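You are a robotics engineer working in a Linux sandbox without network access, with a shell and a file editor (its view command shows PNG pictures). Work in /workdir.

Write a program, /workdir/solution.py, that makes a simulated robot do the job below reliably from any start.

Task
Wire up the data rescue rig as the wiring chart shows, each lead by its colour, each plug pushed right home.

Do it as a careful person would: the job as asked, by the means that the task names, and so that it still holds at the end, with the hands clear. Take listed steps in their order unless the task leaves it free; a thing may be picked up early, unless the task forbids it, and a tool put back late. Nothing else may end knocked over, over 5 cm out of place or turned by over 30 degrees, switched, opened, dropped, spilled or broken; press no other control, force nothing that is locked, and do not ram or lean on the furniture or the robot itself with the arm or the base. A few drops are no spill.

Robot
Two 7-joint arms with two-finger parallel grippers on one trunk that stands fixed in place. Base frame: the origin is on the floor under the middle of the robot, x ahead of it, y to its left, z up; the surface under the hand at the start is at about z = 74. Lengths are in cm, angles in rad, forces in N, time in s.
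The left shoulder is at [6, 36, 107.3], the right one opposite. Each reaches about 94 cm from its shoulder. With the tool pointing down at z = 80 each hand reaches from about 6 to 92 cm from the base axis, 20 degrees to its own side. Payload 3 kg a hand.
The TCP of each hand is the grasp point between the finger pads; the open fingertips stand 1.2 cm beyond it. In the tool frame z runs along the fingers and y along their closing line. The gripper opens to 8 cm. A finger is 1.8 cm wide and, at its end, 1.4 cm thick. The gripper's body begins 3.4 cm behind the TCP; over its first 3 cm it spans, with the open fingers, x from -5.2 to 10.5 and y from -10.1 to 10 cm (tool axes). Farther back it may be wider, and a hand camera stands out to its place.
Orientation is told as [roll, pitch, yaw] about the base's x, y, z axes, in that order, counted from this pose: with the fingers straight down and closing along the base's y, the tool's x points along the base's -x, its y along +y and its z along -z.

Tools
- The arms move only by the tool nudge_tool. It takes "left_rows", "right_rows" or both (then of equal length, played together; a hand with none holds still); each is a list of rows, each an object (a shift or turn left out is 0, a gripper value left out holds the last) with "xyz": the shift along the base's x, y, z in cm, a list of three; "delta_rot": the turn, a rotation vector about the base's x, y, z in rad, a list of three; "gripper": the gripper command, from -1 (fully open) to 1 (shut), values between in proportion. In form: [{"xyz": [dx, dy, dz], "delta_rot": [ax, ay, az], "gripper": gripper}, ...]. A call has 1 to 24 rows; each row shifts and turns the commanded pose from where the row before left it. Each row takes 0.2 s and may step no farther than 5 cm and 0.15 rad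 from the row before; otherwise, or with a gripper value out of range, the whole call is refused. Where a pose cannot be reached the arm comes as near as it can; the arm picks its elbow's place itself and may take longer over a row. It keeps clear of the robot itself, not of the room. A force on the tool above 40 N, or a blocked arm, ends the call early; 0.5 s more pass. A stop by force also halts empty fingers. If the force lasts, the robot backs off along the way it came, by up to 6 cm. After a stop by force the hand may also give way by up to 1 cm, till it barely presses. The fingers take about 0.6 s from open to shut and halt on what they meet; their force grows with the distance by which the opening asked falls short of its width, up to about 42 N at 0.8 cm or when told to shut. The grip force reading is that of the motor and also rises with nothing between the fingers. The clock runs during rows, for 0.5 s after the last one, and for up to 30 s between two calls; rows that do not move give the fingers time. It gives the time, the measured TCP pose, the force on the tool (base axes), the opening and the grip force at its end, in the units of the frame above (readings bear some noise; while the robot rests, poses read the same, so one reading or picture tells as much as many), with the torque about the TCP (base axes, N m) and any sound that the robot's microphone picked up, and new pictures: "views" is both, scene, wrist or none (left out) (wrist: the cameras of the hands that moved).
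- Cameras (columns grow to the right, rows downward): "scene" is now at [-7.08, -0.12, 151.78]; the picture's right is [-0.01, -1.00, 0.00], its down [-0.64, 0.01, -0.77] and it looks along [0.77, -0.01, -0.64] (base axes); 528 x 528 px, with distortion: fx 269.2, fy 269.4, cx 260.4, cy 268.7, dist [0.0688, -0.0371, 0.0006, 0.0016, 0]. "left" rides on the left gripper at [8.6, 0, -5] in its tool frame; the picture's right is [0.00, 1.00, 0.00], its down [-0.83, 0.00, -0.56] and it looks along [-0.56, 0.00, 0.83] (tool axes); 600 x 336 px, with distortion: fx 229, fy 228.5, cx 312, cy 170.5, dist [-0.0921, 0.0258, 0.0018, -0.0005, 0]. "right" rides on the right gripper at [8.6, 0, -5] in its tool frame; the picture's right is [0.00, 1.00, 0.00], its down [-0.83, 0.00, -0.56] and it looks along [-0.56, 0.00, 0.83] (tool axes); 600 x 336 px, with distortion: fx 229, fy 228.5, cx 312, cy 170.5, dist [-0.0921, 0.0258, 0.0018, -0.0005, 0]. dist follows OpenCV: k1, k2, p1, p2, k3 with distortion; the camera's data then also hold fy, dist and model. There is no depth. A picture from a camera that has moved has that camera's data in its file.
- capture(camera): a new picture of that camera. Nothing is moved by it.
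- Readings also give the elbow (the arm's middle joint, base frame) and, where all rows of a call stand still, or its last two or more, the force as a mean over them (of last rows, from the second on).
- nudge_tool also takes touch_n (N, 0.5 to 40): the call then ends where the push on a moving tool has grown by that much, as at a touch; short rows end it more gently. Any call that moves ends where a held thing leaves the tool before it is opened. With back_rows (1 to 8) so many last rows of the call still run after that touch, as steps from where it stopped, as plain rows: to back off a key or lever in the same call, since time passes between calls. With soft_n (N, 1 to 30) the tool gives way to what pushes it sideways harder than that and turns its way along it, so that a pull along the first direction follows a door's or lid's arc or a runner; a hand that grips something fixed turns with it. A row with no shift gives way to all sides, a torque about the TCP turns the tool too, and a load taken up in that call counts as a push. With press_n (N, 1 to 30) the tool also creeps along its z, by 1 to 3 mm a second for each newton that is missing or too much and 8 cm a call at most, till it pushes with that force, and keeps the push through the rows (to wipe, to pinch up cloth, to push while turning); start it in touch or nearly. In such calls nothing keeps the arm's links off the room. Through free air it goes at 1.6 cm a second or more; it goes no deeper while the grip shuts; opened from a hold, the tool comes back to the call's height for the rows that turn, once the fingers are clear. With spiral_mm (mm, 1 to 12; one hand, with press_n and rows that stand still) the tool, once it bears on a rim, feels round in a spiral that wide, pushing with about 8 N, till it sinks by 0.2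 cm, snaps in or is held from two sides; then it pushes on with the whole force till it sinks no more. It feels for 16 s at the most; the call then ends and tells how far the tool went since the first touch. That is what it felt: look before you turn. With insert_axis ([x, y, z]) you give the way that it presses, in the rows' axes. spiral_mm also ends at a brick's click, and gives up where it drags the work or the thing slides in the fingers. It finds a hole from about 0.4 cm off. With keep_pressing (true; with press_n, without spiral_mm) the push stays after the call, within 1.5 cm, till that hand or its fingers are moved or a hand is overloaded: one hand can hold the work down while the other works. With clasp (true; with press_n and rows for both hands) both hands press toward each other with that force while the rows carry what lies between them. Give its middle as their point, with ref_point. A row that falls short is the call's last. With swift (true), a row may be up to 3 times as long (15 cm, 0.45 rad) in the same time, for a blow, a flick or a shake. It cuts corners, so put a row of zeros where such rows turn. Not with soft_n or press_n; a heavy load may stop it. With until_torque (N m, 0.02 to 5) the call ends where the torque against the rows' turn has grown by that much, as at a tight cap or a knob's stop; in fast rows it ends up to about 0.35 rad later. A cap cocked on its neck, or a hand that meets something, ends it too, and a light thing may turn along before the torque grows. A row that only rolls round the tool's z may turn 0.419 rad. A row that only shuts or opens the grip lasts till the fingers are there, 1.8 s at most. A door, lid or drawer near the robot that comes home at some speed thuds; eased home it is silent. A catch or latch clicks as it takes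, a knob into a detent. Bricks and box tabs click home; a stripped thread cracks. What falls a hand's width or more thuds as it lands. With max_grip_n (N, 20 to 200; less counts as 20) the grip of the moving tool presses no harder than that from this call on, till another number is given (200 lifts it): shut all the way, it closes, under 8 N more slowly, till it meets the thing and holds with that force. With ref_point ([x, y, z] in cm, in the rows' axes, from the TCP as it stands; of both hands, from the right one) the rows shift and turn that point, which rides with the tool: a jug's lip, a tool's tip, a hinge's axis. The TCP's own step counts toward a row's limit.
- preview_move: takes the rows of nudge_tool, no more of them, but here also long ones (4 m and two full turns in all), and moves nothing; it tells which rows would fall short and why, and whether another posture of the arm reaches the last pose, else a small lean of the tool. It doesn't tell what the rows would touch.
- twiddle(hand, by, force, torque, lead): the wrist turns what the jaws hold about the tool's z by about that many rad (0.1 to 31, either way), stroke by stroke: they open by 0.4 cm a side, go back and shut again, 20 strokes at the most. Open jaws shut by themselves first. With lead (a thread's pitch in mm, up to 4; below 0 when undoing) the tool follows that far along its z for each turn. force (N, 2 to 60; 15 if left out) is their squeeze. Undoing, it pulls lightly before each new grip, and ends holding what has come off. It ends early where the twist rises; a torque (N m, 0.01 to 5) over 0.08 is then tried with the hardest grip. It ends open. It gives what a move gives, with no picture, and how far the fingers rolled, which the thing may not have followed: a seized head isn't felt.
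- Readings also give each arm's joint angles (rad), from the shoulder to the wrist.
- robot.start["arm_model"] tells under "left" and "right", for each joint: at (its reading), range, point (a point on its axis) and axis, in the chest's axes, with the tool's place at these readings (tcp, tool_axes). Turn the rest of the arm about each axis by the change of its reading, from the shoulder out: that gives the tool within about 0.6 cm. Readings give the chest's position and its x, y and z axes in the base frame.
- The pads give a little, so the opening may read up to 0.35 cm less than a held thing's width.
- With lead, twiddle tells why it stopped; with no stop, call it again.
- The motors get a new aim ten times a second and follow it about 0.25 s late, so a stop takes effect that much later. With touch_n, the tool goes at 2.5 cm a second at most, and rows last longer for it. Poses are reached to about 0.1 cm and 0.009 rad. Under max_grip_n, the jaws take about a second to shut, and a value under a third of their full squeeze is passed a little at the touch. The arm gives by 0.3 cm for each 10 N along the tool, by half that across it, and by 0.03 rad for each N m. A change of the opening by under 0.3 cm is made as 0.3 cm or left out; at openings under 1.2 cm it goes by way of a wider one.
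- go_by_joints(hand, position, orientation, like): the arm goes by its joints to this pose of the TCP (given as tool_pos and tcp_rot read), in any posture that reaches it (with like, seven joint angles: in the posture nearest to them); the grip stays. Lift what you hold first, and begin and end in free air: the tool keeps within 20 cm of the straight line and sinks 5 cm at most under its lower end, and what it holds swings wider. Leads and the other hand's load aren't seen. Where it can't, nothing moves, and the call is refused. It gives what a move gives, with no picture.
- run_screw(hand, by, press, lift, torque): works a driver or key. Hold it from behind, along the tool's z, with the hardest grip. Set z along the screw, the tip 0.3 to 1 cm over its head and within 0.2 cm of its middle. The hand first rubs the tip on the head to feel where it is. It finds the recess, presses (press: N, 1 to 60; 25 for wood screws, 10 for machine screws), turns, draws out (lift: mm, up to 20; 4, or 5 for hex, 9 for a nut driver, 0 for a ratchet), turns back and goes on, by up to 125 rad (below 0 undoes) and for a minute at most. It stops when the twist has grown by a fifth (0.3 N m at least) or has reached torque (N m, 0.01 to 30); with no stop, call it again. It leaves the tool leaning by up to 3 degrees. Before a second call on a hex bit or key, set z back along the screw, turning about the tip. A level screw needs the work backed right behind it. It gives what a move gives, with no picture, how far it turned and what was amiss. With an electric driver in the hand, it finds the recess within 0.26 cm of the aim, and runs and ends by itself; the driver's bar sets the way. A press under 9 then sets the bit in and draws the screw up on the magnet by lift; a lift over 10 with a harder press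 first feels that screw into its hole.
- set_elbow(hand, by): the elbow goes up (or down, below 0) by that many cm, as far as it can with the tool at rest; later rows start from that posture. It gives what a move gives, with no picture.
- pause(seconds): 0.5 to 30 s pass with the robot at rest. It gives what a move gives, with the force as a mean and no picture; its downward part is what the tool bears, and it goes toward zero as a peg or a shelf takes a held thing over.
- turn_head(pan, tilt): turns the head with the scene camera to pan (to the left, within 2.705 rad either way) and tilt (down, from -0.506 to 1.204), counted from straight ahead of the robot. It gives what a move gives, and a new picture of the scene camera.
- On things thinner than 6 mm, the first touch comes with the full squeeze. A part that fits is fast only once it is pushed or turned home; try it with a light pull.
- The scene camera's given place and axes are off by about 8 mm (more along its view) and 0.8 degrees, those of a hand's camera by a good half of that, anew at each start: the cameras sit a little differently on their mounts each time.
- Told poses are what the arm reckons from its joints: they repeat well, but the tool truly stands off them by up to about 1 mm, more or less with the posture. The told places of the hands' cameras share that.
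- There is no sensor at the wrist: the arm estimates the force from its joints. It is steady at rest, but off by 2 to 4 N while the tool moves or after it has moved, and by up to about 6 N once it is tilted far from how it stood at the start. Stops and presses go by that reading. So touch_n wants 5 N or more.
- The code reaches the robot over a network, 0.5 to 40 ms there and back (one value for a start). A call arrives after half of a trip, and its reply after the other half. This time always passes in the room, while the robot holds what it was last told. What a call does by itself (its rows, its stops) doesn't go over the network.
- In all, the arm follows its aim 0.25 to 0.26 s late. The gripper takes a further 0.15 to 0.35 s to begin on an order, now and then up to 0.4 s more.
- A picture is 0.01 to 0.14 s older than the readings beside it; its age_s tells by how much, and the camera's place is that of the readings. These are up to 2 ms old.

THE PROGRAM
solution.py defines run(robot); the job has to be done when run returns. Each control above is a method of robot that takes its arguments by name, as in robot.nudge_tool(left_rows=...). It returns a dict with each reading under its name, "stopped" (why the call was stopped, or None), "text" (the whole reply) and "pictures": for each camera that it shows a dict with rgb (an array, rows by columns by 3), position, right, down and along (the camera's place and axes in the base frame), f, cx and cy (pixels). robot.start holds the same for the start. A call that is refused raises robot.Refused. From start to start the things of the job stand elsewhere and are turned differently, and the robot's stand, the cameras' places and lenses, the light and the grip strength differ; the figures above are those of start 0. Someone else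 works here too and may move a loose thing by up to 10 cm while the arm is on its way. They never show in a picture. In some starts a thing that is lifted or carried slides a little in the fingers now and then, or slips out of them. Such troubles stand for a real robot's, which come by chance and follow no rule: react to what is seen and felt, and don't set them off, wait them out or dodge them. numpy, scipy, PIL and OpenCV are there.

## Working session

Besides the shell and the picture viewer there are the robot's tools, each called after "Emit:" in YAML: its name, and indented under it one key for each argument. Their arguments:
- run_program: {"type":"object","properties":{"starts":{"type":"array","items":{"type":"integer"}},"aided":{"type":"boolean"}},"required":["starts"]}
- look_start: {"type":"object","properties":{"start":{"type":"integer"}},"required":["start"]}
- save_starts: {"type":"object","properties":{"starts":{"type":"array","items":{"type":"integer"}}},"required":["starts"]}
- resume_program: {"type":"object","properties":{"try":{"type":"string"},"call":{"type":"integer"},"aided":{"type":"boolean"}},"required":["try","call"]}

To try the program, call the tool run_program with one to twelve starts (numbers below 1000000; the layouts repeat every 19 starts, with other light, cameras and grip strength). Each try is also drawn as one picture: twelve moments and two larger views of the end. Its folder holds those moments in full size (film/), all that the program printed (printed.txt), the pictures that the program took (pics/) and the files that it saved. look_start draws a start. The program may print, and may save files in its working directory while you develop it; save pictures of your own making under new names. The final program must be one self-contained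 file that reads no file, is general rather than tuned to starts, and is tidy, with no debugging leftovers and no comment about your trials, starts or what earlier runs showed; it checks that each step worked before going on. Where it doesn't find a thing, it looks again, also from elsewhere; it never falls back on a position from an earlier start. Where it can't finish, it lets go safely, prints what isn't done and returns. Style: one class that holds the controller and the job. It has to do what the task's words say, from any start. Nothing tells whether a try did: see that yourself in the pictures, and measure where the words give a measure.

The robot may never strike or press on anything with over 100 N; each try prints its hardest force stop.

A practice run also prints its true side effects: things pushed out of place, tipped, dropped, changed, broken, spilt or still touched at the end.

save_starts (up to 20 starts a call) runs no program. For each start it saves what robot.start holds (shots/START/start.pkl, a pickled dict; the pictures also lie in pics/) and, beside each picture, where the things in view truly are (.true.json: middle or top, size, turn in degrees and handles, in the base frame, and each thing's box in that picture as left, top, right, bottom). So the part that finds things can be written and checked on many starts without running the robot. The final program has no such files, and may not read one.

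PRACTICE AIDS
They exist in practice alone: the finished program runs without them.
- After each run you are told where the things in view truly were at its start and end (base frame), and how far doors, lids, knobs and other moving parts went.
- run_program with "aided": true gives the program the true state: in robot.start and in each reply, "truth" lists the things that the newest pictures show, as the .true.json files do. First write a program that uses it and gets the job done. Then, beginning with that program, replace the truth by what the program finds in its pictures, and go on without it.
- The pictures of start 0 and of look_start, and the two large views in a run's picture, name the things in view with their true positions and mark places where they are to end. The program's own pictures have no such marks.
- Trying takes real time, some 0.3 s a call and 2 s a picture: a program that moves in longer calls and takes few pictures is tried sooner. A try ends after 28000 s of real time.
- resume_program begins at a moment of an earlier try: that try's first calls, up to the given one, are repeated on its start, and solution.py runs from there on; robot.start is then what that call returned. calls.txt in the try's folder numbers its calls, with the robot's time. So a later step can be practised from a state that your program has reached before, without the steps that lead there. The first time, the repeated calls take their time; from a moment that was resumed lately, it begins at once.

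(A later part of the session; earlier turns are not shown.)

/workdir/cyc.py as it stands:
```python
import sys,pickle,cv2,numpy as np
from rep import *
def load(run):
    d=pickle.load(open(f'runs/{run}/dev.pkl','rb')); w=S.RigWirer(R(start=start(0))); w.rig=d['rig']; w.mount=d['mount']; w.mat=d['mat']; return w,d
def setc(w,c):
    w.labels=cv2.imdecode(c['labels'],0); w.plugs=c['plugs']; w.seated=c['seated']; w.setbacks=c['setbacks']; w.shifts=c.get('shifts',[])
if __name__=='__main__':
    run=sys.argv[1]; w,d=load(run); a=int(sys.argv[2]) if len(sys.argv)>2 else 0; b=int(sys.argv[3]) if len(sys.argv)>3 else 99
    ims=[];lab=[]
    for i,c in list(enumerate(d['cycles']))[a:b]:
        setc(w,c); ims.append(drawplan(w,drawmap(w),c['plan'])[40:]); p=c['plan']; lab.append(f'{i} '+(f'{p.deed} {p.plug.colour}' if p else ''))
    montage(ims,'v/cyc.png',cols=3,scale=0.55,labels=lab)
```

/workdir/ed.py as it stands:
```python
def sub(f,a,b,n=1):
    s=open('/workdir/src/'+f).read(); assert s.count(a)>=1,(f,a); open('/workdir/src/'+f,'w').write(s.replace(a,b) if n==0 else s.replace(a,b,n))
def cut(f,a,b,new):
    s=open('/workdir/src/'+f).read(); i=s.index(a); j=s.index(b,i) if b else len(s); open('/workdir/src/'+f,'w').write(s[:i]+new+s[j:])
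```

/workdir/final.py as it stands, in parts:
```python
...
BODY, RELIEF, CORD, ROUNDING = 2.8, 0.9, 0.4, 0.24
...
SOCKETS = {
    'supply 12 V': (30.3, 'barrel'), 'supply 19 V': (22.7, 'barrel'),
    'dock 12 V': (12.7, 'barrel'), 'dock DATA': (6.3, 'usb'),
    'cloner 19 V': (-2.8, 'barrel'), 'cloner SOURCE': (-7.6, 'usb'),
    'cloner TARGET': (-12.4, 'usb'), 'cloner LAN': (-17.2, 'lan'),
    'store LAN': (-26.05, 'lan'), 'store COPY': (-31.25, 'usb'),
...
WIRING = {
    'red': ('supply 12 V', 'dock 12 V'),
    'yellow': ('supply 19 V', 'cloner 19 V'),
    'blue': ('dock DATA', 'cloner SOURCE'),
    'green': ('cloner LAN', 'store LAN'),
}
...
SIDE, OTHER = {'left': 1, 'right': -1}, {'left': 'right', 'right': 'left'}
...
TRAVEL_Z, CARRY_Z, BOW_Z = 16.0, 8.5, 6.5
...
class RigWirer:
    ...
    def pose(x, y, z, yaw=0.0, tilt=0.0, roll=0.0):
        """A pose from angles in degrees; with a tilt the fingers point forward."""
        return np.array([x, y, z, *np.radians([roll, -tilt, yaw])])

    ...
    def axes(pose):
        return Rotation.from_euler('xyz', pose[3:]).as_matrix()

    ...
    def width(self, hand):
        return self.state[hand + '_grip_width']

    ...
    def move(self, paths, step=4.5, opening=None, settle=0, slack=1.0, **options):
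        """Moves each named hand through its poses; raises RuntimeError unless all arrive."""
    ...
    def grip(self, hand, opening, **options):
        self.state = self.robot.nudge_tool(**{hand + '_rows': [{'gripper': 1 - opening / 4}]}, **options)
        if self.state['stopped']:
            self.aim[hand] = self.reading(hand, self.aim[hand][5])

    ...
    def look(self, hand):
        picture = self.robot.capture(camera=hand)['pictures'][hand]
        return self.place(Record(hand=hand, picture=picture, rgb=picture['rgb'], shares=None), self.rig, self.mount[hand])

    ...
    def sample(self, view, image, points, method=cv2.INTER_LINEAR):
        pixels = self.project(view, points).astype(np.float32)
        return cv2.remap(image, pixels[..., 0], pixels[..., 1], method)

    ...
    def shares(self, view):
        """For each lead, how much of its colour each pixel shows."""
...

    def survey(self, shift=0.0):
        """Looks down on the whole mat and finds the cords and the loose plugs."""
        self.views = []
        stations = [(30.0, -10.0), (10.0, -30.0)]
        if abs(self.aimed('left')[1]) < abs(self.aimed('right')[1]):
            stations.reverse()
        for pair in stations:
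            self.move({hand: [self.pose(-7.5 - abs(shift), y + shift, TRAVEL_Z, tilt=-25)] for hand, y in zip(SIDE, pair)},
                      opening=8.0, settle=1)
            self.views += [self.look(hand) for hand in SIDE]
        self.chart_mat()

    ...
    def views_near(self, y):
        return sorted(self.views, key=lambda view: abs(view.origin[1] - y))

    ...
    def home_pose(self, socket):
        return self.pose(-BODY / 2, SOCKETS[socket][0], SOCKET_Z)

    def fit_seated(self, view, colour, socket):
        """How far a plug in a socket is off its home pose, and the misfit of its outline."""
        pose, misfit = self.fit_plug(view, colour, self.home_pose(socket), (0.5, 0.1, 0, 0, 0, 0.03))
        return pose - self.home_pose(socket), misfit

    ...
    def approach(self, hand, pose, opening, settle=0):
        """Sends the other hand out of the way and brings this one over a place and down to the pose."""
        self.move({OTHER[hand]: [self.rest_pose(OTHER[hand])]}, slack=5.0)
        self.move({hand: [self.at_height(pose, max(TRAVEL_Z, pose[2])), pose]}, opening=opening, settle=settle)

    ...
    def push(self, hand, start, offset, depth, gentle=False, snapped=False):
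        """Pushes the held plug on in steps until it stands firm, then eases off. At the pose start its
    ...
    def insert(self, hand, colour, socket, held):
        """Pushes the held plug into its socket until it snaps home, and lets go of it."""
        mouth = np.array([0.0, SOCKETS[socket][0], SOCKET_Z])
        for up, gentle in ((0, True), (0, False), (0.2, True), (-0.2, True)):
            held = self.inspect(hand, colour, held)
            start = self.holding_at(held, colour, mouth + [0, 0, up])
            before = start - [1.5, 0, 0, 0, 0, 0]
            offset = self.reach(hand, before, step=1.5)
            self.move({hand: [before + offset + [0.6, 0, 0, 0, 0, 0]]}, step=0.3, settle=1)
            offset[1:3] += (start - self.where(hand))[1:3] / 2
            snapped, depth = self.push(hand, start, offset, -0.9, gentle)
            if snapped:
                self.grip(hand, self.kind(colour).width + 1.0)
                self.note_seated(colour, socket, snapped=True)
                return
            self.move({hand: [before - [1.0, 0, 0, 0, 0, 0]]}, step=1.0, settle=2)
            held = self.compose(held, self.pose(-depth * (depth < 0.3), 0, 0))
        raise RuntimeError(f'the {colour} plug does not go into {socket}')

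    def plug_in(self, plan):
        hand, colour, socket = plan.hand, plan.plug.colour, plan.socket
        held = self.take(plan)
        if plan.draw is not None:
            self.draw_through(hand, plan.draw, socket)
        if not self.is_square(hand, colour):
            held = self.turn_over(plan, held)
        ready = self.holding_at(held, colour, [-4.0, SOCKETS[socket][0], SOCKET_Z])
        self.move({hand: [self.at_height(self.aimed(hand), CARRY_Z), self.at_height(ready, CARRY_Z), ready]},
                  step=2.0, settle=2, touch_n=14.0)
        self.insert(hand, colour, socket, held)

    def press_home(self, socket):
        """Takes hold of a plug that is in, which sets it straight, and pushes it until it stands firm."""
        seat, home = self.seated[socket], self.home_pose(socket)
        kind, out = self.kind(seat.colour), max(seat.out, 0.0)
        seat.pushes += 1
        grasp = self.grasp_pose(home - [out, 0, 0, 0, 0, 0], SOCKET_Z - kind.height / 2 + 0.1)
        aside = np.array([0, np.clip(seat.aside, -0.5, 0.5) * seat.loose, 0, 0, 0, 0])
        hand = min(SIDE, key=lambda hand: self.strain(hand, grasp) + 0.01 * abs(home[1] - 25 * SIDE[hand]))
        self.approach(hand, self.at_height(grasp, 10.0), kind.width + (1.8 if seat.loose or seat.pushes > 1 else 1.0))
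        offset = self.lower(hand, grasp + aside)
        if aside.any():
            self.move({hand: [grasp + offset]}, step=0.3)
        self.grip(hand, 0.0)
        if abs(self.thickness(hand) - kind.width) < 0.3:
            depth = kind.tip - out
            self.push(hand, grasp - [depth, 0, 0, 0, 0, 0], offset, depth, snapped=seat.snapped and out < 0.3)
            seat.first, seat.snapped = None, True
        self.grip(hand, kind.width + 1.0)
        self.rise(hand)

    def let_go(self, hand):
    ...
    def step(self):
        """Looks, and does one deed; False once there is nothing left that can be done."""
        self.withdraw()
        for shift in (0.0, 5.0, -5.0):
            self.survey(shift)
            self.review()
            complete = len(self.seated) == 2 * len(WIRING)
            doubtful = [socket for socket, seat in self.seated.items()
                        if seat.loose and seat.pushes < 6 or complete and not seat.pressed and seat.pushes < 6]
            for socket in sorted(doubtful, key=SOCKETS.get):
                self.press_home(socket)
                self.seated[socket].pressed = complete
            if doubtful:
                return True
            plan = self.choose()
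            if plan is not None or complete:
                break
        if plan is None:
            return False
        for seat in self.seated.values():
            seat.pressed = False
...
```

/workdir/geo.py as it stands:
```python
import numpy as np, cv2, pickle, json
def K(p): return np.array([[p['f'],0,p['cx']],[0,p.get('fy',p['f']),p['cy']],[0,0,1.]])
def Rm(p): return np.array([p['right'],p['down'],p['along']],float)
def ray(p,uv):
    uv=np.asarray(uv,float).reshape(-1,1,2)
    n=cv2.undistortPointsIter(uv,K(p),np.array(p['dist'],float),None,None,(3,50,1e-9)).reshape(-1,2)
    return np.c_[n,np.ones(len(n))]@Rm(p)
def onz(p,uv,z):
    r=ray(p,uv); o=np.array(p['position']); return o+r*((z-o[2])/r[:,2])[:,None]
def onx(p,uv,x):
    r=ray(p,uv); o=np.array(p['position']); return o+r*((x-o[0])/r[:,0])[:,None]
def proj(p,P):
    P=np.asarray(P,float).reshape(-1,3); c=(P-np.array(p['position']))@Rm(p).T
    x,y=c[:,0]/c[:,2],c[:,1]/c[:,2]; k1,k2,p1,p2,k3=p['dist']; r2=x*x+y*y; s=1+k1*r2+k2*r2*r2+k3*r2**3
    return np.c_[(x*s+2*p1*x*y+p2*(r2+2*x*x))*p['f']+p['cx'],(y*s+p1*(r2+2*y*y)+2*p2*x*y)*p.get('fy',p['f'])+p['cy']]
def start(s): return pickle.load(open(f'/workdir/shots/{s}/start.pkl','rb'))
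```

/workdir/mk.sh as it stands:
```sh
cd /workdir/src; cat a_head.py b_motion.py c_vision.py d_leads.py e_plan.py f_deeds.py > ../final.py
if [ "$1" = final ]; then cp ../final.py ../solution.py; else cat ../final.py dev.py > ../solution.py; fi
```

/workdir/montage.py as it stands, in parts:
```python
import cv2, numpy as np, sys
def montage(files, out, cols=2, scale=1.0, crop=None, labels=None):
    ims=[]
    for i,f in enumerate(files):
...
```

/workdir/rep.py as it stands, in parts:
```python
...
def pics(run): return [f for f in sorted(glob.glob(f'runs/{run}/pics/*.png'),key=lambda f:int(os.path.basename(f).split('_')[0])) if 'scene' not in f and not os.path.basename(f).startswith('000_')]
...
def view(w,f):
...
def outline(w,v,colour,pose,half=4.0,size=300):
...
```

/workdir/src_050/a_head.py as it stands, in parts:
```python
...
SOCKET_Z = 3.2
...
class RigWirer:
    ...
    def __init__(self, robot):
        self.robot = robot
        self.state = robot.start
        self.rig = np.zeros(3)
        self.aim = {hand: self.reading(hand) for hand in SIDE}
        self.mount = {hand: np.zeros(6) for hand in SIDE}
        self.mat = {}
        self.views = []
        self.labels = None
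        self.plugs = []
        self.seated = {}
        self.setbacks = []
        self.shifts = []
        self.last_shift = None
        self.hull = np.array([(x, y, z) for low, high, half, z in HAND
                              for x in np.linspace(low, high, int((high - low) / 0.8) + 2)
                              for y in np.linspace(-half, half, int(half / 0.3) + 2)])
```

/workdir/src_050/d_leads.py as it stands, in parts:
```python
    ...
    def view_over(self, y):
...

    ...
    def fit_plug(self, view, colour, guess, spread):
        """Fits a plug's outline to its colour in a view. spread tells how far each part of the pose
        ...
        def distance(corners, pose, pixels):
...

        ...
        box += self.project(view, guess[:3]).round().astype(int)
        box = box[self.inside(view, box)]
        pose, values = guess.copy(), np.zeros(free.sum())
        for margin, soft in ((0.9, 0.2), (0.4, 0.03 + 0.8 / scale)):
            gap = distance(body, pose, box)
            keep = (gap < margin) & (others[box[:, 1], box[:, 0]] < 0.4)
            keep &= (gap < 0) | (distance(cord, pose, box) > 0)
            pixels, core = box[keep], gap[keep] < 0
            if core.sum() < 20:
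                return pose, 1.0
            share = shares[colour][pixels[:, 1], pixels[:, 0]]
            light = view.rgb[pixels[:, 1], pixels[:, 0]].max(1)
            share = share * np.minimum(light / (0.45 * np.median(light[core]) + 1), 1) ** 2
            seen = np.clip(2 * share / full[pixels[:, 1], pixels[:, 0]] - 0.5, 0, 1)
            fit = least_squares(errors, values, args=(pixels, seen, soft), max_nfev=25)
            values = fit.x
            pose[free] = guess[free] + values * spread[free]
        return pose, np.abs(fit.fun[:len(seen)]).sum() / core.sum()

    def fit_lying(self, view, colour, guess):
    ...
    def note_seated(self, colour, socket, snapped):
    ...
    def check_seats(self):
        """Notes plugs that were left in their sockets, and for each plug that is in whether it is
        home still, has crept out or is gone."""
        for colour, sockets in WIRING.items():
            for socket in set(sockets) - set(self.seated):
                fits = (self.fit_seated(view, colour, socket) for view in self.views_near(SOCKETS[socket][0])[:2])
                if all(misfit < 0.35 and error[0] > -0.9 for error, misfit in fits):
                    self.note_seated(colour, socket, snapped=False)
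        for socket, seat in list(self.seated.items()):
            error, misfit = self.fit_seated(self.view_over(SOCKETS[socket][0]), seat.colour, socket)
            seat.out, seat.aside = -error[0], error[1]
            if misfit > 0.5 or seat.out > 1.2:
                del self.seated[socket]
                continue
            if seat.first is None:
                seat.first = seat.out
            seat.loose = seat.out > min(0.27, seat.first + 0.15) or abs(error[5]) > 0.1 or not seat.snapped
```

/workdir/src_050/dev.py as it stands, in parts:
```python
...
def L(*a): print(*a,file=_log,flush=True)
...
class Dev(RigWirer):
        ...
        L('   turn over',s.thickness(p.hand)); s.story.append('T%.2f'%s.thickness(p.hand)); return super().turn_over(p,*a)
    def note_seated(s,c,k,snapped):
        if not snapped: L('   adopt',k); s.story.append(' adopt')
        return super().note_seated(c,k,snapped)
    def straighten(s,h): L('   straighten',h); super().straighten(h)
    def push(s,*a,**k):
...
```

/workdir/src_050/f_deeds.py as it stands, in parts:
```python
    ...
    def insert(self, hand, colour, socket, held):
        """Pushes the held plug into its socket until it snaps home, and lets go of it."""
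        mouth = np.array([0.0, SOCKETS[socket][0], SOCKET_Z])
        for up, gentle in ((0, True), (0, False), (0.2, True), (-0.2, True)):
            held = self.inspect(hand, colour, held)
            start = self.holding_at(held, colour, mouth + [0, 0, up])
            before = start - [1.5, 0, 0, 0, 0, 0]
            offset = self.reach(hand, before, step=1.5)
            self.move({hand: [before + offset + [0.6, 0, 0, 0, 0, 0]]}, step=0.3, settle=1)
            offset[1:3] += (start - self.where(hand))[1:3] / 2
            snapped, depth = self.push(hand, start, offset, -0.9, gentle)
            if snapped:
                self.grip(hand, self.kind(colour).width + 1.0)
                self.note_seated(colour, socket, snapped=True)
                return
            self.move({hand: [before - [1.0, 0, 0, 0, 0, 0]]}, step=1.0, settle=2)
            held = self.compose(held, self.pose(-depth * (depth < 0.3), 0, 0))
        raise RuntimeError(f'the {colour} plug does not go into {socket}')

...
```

View /workdir/v/a.png

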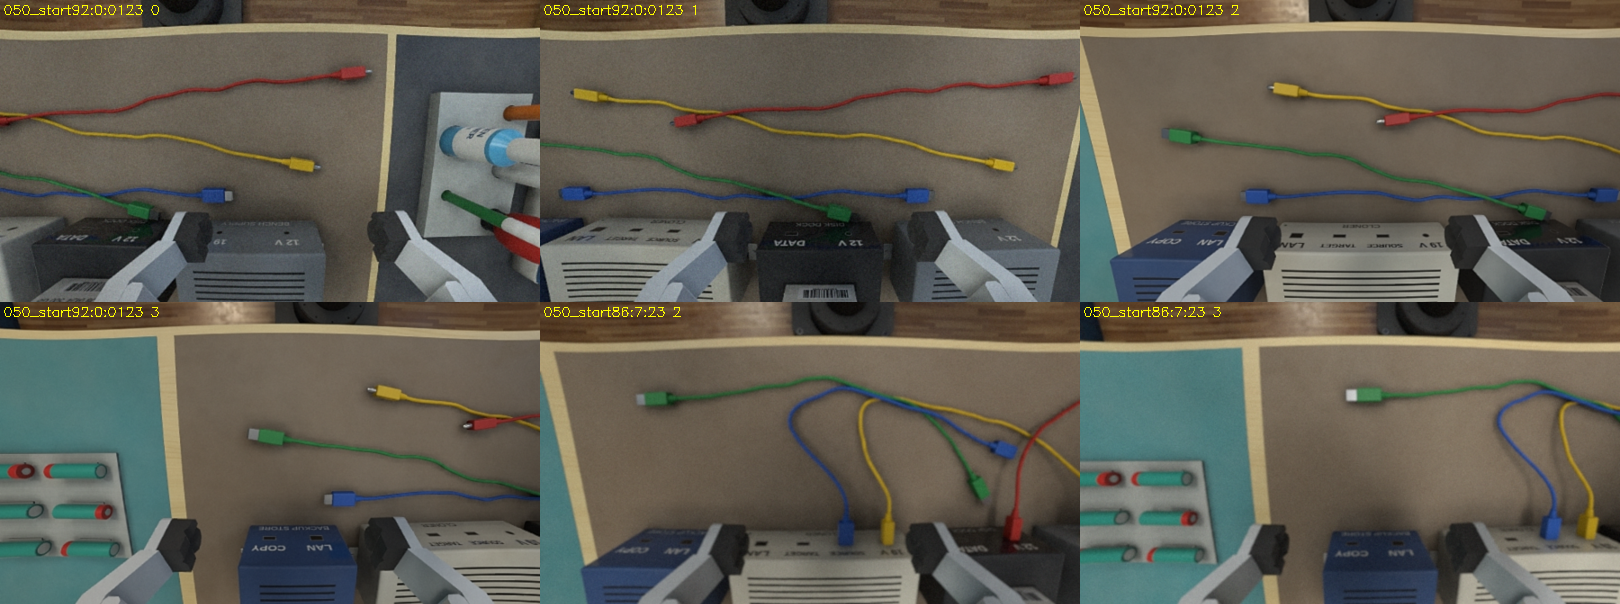

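```bash
cd /workdir && cat rep.py | head -50; cat ed.py; cat > t40.py <<'EOF'
from cyc import *
import glob,os
def own(w,v,colour,pose):
    kind=w.kind(colour)
    pts=np.array([(x,y,kind.height/2) for x in np.linspace(-1.1,1.1,9) for y in np.linspace(-0.3,0.3,3)])
    pts=pose[:3]+pts@w.axes(pose).T
    return np.mean(w.sample(v,w.shares(v)[colour],pts[None])>0.3)
for run in sys.argv[1:]:
    w,d=load(run); F=pics(run); T=[];E=[]
    for i,c in enumerate(d['cycles']):
        p=c['pic']; w.views=[view(w,f) for f in F[p:p+4]]
        for colour,ss in S.WIRING.items():
            for s in ss:
                for k,v in enumerate(w.views_near(S.SOCKETS[s][0])[:2]):
                    e,m=w.fit_seated(v,colour,s); o=own(w,v,colour,w.home_pose(s)+e)
                    if s in c['seated'] and c['seated'][s].snapped: T.append((round(o,2),round(m,2),k,i,s))
                    elif m<0.5: E.append((round(o,2),round(m,2),k,i,s,round(e[0],2)))
    print(run,'true min',sorted(T)[:2],'max misfit',max(T,key=lambda t:t[1]),'\n   empty',sorted(E)[::-1][:4])
EOF
(python t40.py 050_start92 050_start86 050_start134 050_start137 > o1.txt &) ; python t40.py 050_start116 050_start82 050_start88 050_start91 | sed 's/np.float64//g'; sleep 20; cat o1.txt | sed 's/np.float64//g'
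```

```text
import glob,json,cv2,numpy as np,os,sys,pickle
from types import SimpleNamespace as R
import final as S
from geo import start
from montage import montage
np.set_printoptions(precision=3,suppress=True,linewidth=170)
def pic(f):
    p=json.load(open(f[:-4]+'.json')); p['rgb']=np.ascontiguousarray(cv2.imread(f)[:,:,::-1]); h='left' if 'left' in os.path.basename(f) else 'right'
    return R(hand=h,picture=p,rgb=p['rgb'],shares=None,file=f)
def pics(run): return [f for f in sorted(glob.glob(f'runs/{run}/pics/*.png'),key=lambda f:int(os.path.basename(f).split('_')[0])) if 'scene' not in f and not os.path.basename(f).startswith('000_')]
def wirer(run):
    w=S.RigWirer(R(start=start(0))); F=pics(run)
    w.rig=w.find_rig([pic(f) for f in F[:2]]); V=[pic(f) for f in F[2:10]]; assert w.fit_rig(V)
    return w,F,V
def view(w,f):
    v=pic(f); return w.place(v,w.rig,w.mount[v.hand])
PAL=np.array([(70,70,70),(0,0,255),(0,220,255),(255,120,0),(0,200,0)],np.uint8)
def px(p): return (int((S.MAP_Y[1]-p[1])/S.MAP_CELL),int((S.MAP_X[1]-p[0])/S.MAP_CELL))
def drawmap(w):
    im=np.ascontiguousarray(PAL[w.labels][::-1,::-1])
    for lo,hi,_,_ in S.DEVICES: cv2.rectangle(im,px((0,lo)),px((9,hi)),(200,200,200))
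    cv2.line(im,px((S.BENCH_EDGE,-50)),px((S.BENCH_EDGE,50)),(150,150,150))
    for p in w.plugs:
        cv2.arrowedLine(im,px(p.pose[:2]),px(p.pose[:2]+3*w.heading(p.pose[5])),(255,255,255),1)
    return im
def outline(w,v,colour,pose,half=4.0,size=300):
    k=w.kind(colour); sg=np.stack(np.meshgrid(*[(-0.5,0.5)]*3),-1).reshape(-1,3)
    c=w.project(v,pose[:3]); sc=v.picture['f']/((pose[:3]-v.origin)@v.axes[2]); z=size/(2*half*sc)
    M=np.array([[z,0,size/2-z*c[0]],[0,z,size/2-z*c[1]]]); im=cv2.warpAffine(np.ascontiguousarray(v.rgb[:,:,::-1]),M,(size,size),flags=cv2.INTER_CUBIC)
    for B in (sg*(S.BODY,k.width,k.height),sg*(S.RELIEF,0.6,0.5)-((S.BODY+S.RELIEF)/2,0,0)):
        q=(w.project(v,pose[:3]+B@w.axes(pose).T)-c)*z+size/2
        cv2.polylines(im,[cv2.convexHull((q*16).astype(np.int32))],True,(255,255,255),1,cv2.LINE_AA,4)
    return im
def drawplan(w,im,p):
    if p is None: return im
    def hand(pose,o,c):
        for sd in(-1,1):
            q=[pose[:2]+a*w.heading(pose[5])+sd*b*w.heading(pose[5]+np.pi/2) for a,b in((-.9,o/2),(.9,o/2),(.9,o/2+1.4),(-.9,o/2+1.4))]
            cv2.polylines(im,[np.array([px(k) for k in q])],True,c,1)
    if p.deed=='grasp': hand(w.grasp_pose(p.plug.pose,0),w.kind(p.plug.colour).width+1,(255,255,255)); cv2.line(im,px(p.point),px((0,S.SOCKETS[p.socket][0])),(160,160,160))
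    if getattr(p,'draw',None) is not None: cv2.arrowedLine(im,px(p.point),px(p.draw),(255,0,255),1)
    if p.deed=='carry': hand(p.pose,p.opening,(255,255,255)); hand(p.path[-1],0.4,(255,0,255))
    if p.deed=='rake': hand(p.pose,0,(255,255,255)); hand(p.end,0,(255,0,255))
    return im
def sub(f,a,b,n=1):
    s=open('/workdir/src/'+f).read(); assert s.count(a)>=1,(f,a); open('/workdir/src/'+f,'w').write(s.replace(a,b) if n==0 else s.replace(a,b,n))
def cut(f,a,b,new):
    s=open('/workdir/src/'+f).read(); i=s.index(a); j=s.index(b,i) if b else len(s); open('/workdir/src/'+f,'w').write(s[:i]+new+s[j:])
050_start116 true min [((0.48), (0.68), 1, 11, 'cloner LAN'), ((0.56), (0.63), 1, 13, 'cloner LAN')] max misfit ((0.48), (0.68), 1, 11, 'cloner LAN') 
   empty [((0.37), (0.03), 1, 10, 'dock DATA', (-6.01)), ((0.37), (0.03), 1, 8, 'dock DATA', (-6.04)), ((0.37), (0.03), 1, 7, 'dock DATA', (-6.07)), ((0.33), (0.03), 1, 11, 'dock DATA', (-6.0))]
050_start82 true min [((0.33), (0.61), 1, 11, 'supply 19 V'), ((0.41), (0.61), 1, 10, 'supply 19 V')] max misfit ((0.44), (0.65), 1, 12, 'supply 19 V') 
   empty [((0.22), (0.34), 1, 1, 'cloner 19 V', (-5.03)), ((0.22), (0.34), 1, 0, 'cloner 19 V', (-5.05)), ((0.22), (0.33), 0, 3, 'cloner 19 V', (-5.08)), ((0.22), (0.0), 1, 1, 'supply 19 V', (-6.1))]
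050_start88 true min [((0.04), (0.69), 1, 3, 'cloner LAN'), ((0.37), (0.6), 1, 8, 'cloner LAN')] max misfit ((0.04), (0.69), 1, 3, 'cloner LAN') 
   empty [((0.22), (0.01), 1, 3, 'cloner 19 V', (-6.18)), ((0.22), (0.01), 1, 2, 'cloner 19 V', (-6.13)), ((0.22), (0.01), 1, 1, 'dock DATA', (-6.13)), ((0.22), (0.01), 0, 7, 'supply 12 V', (-6.09))]
050_start91 true min [((0.52), (0.5), 1, 15, 'cloner LAN'), ((0.59), (0.56), 1, 9, 'cloner 19 V')] max misfit ((0.67), (0.58), 1, 8, 'cloner 19 V') 
   empty [((0.3), (0.01), 1, 2, 'cloner 19 V', (-6.15)), ((0.3), (0.0), 1, 1, 'cloner 19 V', (-6.21)), ((0.26), (0.0), 1, 0, 'cloner 19 V', (-6.19)), ((0.22), (0.19), 1, 0, 'cloner LAN', (-4.47))]
050_start92 true min [((0.56), (0.72), 1, 11, 'cloner LAN'), ((0.67), (0.71), 1, 12, 'cloner LAN')] max misfit ((0.56), (0.72), 1, 11, 'cloner LAN') 
   empty [((0.22), (0.46), 1, 1, 'cloner SOURCE', (-4.9)), ((0.22), (0.01), 0, 6, 'cloner SOURCE', (-6.08)), ((0.22), (0.01), 0, 5, 'dock DATA', (-5.8)), ((0.19), (0.48), 1, 2, 'cloner SOURCE', (-4.91))]
050_start86 true min [((0.63), (0.67), 1, 11, 'cloner LAN'), ((0.74), (0.4), 1, 9, 'supply 19 V')] max misfit ((0.63), (0.67), 1, 11, 'cloner LAN') 
   empty [((0.0), (0.47), 0, 5, 'dock DATA', (-2.97)), ((0.0), (0.44), 0, 3, 'cloner 19 V', (-4.91)), ((0.0), (0.43), 0, 2, 'dock DATA', (-3.18)), ((0.0), (0.02), 1, 6, 'store LAN', (7.07))]
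050_start134 true min [((0.41), (0.59), 1, 6, 'cloner LAN'), ((0.41), (0.61), 1, 9, 'cloner LAN')] max misfit ((0.48), (0.63), 1, 12, 'cloner LAN') 
   empty [((0.19), (0.24), 1, 10, 'dock DATA', (-5.46)), ((0.0), (0.47), 1, 4, 'cloner 19 V', (-4.81)), ((0.0), (0.47), 1, 0, 'cloner 19 V', (-4.8)), ((0.0), (0.46), 1, 2, 'cloner 19 V', (-4.8))]
050_start137 true min [((0.44), (0.56), 1, 2, 'cloner 19 V'), ((0.48), (0.51), 1, 3, 'cloner 19 V')] max misfit ((0.48), (0.66), 1, 10, 'cloner LAN') 
   empty [((1.0), (0.49), 1, 8, 'dock DATA', (0.32)), ((1.0), (0.49), 0, 8, 'dock DATA', (0.35)), ((1.0), (0.48), 1, 7, 'dock DATA', (0.3)), ((1.0), (0.48), 0, 7, 'dock DATA', (0.32))]
```

```bash
cd /workdir && cat > e1.py <<'EOF'
from ed import *
sub('d_leads.py',"""            if core.sum() < 20:
                return pose, 1.0
""","""            if core.sum() < max(20, 0.3 * (gap < 0).sum()):
                return pose, 1.0
""")
sub('d_leads.py',"""        return pose, np.abs(fit.fun[:len(seen)]).sum() / core.sum()
""","""        if seen[distance(body, pose, pixels) < 0].sum() < 0.3 * core.sum():
            return pose, 1.0
        return pose, np.abs(fit.fun[:len(seen)]).sum() / core.sum()
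""")
sub('d_leads.py',"""        \"\"\"Notes plugs that were left in their sockets, and for each plug that is in whether it is
        home still, has crept out or is gone.\"\"\"
        for colour, sockets in WIRING.items():
            for socket in set(sockets) - set(self.seated):
                fits = (self.fit_seated(view, colour, socket) for view in self.views_near(SOCKETS[socket][0])[:2])
                if all(misfit < 0.35 and error[0] > -0.9 for error, misfit in fits):
                    self.note_seated(colour, socket, snapped=False)
""","""        \"\"\"Notes plugs that were left half way in, and for each plug that is in whether it is
        home still, has crept out or is gone.\"\"\"
        for colour, socket in self.begun:
            error, misfit = self.fit_seated(self.view_over(SOCKETS[socket][0]), colour, socket)
            if socket not in self.seated and misfit < 0.35 and -0.9 < error[0] < 0.4:
                self.note_seated(colour, socket, snapped=False)
""")
sub('a_head.py',"""        self.seated = {}
""","""        self.begun = set()
        self.seated = {}
""")
sub('f_deeds.py',"""        mouth = np.array([0.0, SOCKETS[socket][0], SOCKET_Z])
""","""        mouth = np.array([0.0, SOCKETS[socket][0], SOCKET_Z])
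        self.begun.add((colour, socket))
""")
EOF
python e1.py && bash mk.sh && cat > t40.py <<'EOF'
from cyc import *
import glob,os
for run in sys.argv[1:]:
    w,d=load(run); F=pics(run); T=[];E=[];P=[]
    for i,c in enumerate(d['cycles']):
        p=c['pic']; w.views=[view(w,f) for f in F[p:p+4]]
        for colour,ss in S.WIRING.items():
            for s in ss:
                v=w.view_over(S.SOCKETS[s][0])
                e,m=w.fit_seated(v,colour,s)
                if s in c['seated'] and c['seated'][s].snapped: T.append((round(m,2),i,s))
                elif m<0.5: E.append((round(m,2),i,s,round(e[0],2)))
    for n,colour,guess,pose,m,spread in d['fits']:
        q,m2=w.fit_plug(view(w,F[n]),colour,guess,spread)
        if abs(m2-m)>0.02: P.append((n,colour,round(m,2),round(m2,2)))
    print(run,'true max',sorted(T)[-2:],'empty',sorted(E)[:4],'changed',P,flush=True)
EOF
(python t40.py 050_start92 050_start86 050_start134 050_start137 050_start83 050_start84 > o1.txt &) ; python t40.py 050_start116 050_start82 050_start88 050_start91 050_start87 050_start90| sed 's/np.float64//g'; sleep 20; cat o1.txt | sed 's/np.float64//g'
```

```text
050_start116 true max [((0.16), 10, 'dock 12 V'), ((0.17), 13, 'dock 12 V')] empty [] changed []
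050_start82 true max [((0.22), 9, 'cloner SOURCE'), ((0.22), 10, 'cloner SOURCE')] empty [] changed []
050_start88 true max [((0.43), 7, 'supply 19 V'), ((0.44), 6, 'supply 19 V')] empty [] changed []
050_start91 true max [((0.25), 11, 'cloner SOURCE'), ((0.25), 15, 'cloner SOURCE')] empty [] changed []
050_start87 true max [((0.19), 13, 'cloner SOURCE'), ((0.2), 10, 'cloner SOURCE')] empty [] changed []
050_start90 true max [((0.2), 11, 'cloner SOURCE'), ((0.21), 6, 'cloner SOURCE')] empty [] changed []
050_start92 true max [((0.18), 12, 'supply 19 V'), ((0.18), 13, 'supply 19 V')] empty [] changed []
050_start86 true max [((0.21), 9, 'cloner SOURCE'), ((0.21), 10, 'cloner SOURCE')] empty [] changed []
050_start134 true max [((0.16), 12, 'dock DATA'), ((0.19), 13, 'cloner SOURCE')] empty [] changed []
050_start137 true max [((0.18), 10, 'dock 12 V'), ((0.18), 12, 'cloner SOURCE')] empty [((0.48), 1, 'dock DATA', (-2.02)), ((0.48), 7, 'dock DATA', (0.32)), ((0.49), 6, 'dock DATA', (3.06)), ((0.49), 8, 'dock DATA', (0.35))] changed []
050_start83 true max [((0.27), 9, 'cloner SOURCE'), ((0.27), 10, 'cloner SOURCE')] empty [] changed []
050_start84 true max [((0.19), 10, 'dock DATA'), ((0.19), 12, 'dock 12 V')] empty [] changed []
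```

```bash
cd /workdir && cat > t41.py <<'EOF'
from cyc import *
ims=[];lab=[]
for a in sys.argv[1:]:
    run,c,s=a.split(':'); w,d=load(run); F=pics(run); p=d['cycles'][int(c)]['pic']; w.views=[view(w,f) for f in F[p:p+4]]
    colour=[k for k,v in S.WIRING.items() if s in v][0]
    for v in w.views_near(S.SOCKETS[s][0])[:2]:
        e,m=w.fit_seated(v,colour,s); ims.append(outline(w,v,colour,w.home_pose(s)+e,half=5)); lab.append('%s %s %.2f %.2f'%(run[4:],c,m,-e[0]))
montage(ims,'v/a.png',cols=4,scale=1,labels=lab)
EOF
python t41.py "050_start88:6:supply 19 V" "050_start88:9:supply 19 V" "050_start137:7:dock DATA" "050_start83:9:cloner SOURCE"
```

```text
(no output)
```

View /workdir/v/a.png

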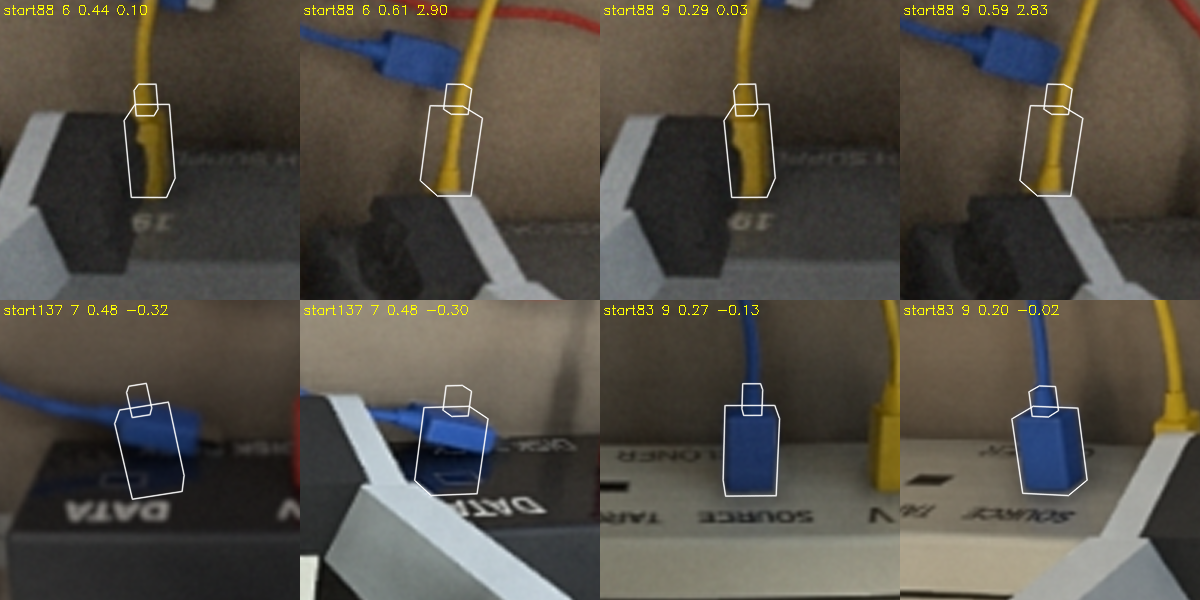

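```bash
cd /workdir && cat > e1.py <<'EOF'
from ed import *
sub('a_head.py',"""        self.begun = set()
""","")
sub('f_deeds.py',"""        self.begun.add((colour, socket))
""","""        seat = self.seated[socket] = Record(colour=colour, snapped=False, first=None, pushes=0, pressed=False, loose=True)
""")
sub('f_deeds.py',"""            snapped, depth = self.push(hand, start, offset, -0.9, gentle)
            if snapped:
                self.grip(hand, self.kind(colour).width + 1.0)
                self.note_seated(colour, socket, snapped=True)
                return
""","""            seat.snapped, depth = self.push(hand, start, offset, -0.9, gentle)
            if seat.snapped:
                self.grip(hand, self.kind(colour).width + 1.0)
                return
""")
sub('f_deeds.py',"""        self.insert(hand, colour, socket, held)
""","""        self.insert(hand, colour, socket, held)
        self.shifts = [entry for entry in self.shifts if entry[0] != colour]
""")
sub('f_deeds.py',"""            seat.first, seat.snapped = None, True
""","""            seat.first, seat.snapped = None, True
        elif self.width(hand) < CORD + 0.2:
            del self.seated[socket]
""")
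sub('f_deeds.py',"""            doubtful = [socket for socket, seat in self.seated.items()
                        if seat.loose and seat.pushes < 6 or complete and not seat.pressed and seat.pushes < 6]
            for socket in sorted(doubtful, key=SOCKETS.get):
                self.press_home(socket)
                self.seated[socket].pressed = complete
""","""            doubtful = {socket: seat for socket, seat in self.seated.items()
                        if seat.pushes < 6 and (seat.loose or complete and not seat.pressed)}
            for socket in sorted(doubtful, key=SOCKETS.get):
                self.press_home(socket)
                doubtful[socket].pressed = complete
""")
cut('d_leads.py',"    def fit_seated(",None,'''    def fit_seated(self, colour, socket):
        """How far a plug in a socket is off its home pose, and the misfit of its outline. One that
        the survey does not show well is looked at again from straight above."""
        home, spread = self.home_pose(socket), (0.5, 0.1, 0, 0, 0, 0.03)
        pose, misfit = self.fit_plug(self.view_over(home[1]), colour, home, spread)
        if misfit > 0.33:
            hand = 'left' if home[1] + self.rig[1] > 0 else 'right'
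            self.approach(hand, self.overlook(home[1]), 8.0, settle=1)
            pose, misfit = self.fit_plug(self.look(hand), colour, home, spread)
        return pose - home, misfit

    def check_seats(self):
        """Notes for each plug that was put in whether it is home, has crept out or is gone."""
        for socket, seat in list(self.seated.items()):
            error, misfit = self.fit_seated(seat.colour, socket)
            seat.out, seat.aside = -error[0], error[1]
            if misfit > 0.5 or seat.out > 1.2:
                del self.seated[socket]
                continue
            if seat.first is None:
                seat.first = seat.out
            seat.loose = seat.out > min(0.27, seat.first + 0.15) or abs(error[5]) > 0.1 or not seat.snapped

''')
sub('d_leads.py',"""    def survey(self, shift=0.0):""","""    def overlook(self, y, back=0.0):
        \"\"\"The pose from which a hand's camera sees the mat and the sockets round this y.\"\"\"
        return self.pose(-7.5 - back, y, TRAVEL_Z, tilt=-25)

    def survey(self, shift=0.0):""")
sub('d_leads.py',"""            self.move({hand: [self.pose(-7.5 - abs(shift), y + shift, TRAVEL_Z, tilt=-25)] for hand, y in zip(SIDE, pair)},
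                      opening=8.0, settle=1)
""","""            self.move({hand: [self.overlook(y + shift, abs(shift))] for hand, y in zip(SIDE, pair)}, opening=8.0, settle=1)
""")
sub('dev.py',"""    def note_seated(s,c,k,snapped):
        if not snapped: L('   adopt',k); s.story.append(' adopt')
        return super().note_seated(c,k,snapped)
""","""    def fit_seated(s,c,k):
        n=s.n; r=super().fit_seated(c,k)
        if s.n>n: L('   second look',k,r); s.story.append(' L%.2f'%r[1])
        return r
""")
EOF
python e1.py && bash mk.sh && tail -5 src/d_leads.py | cat -A | tail -3; grep -n "note_seated" final.py; python -c "import final"
```

```text
                seat.first = seat.out$
            seat.loose = seat.out > min(0.27, seat.first + 0.15) or abs(error[5]) > 0.1 or not seat.snapped$
$
```

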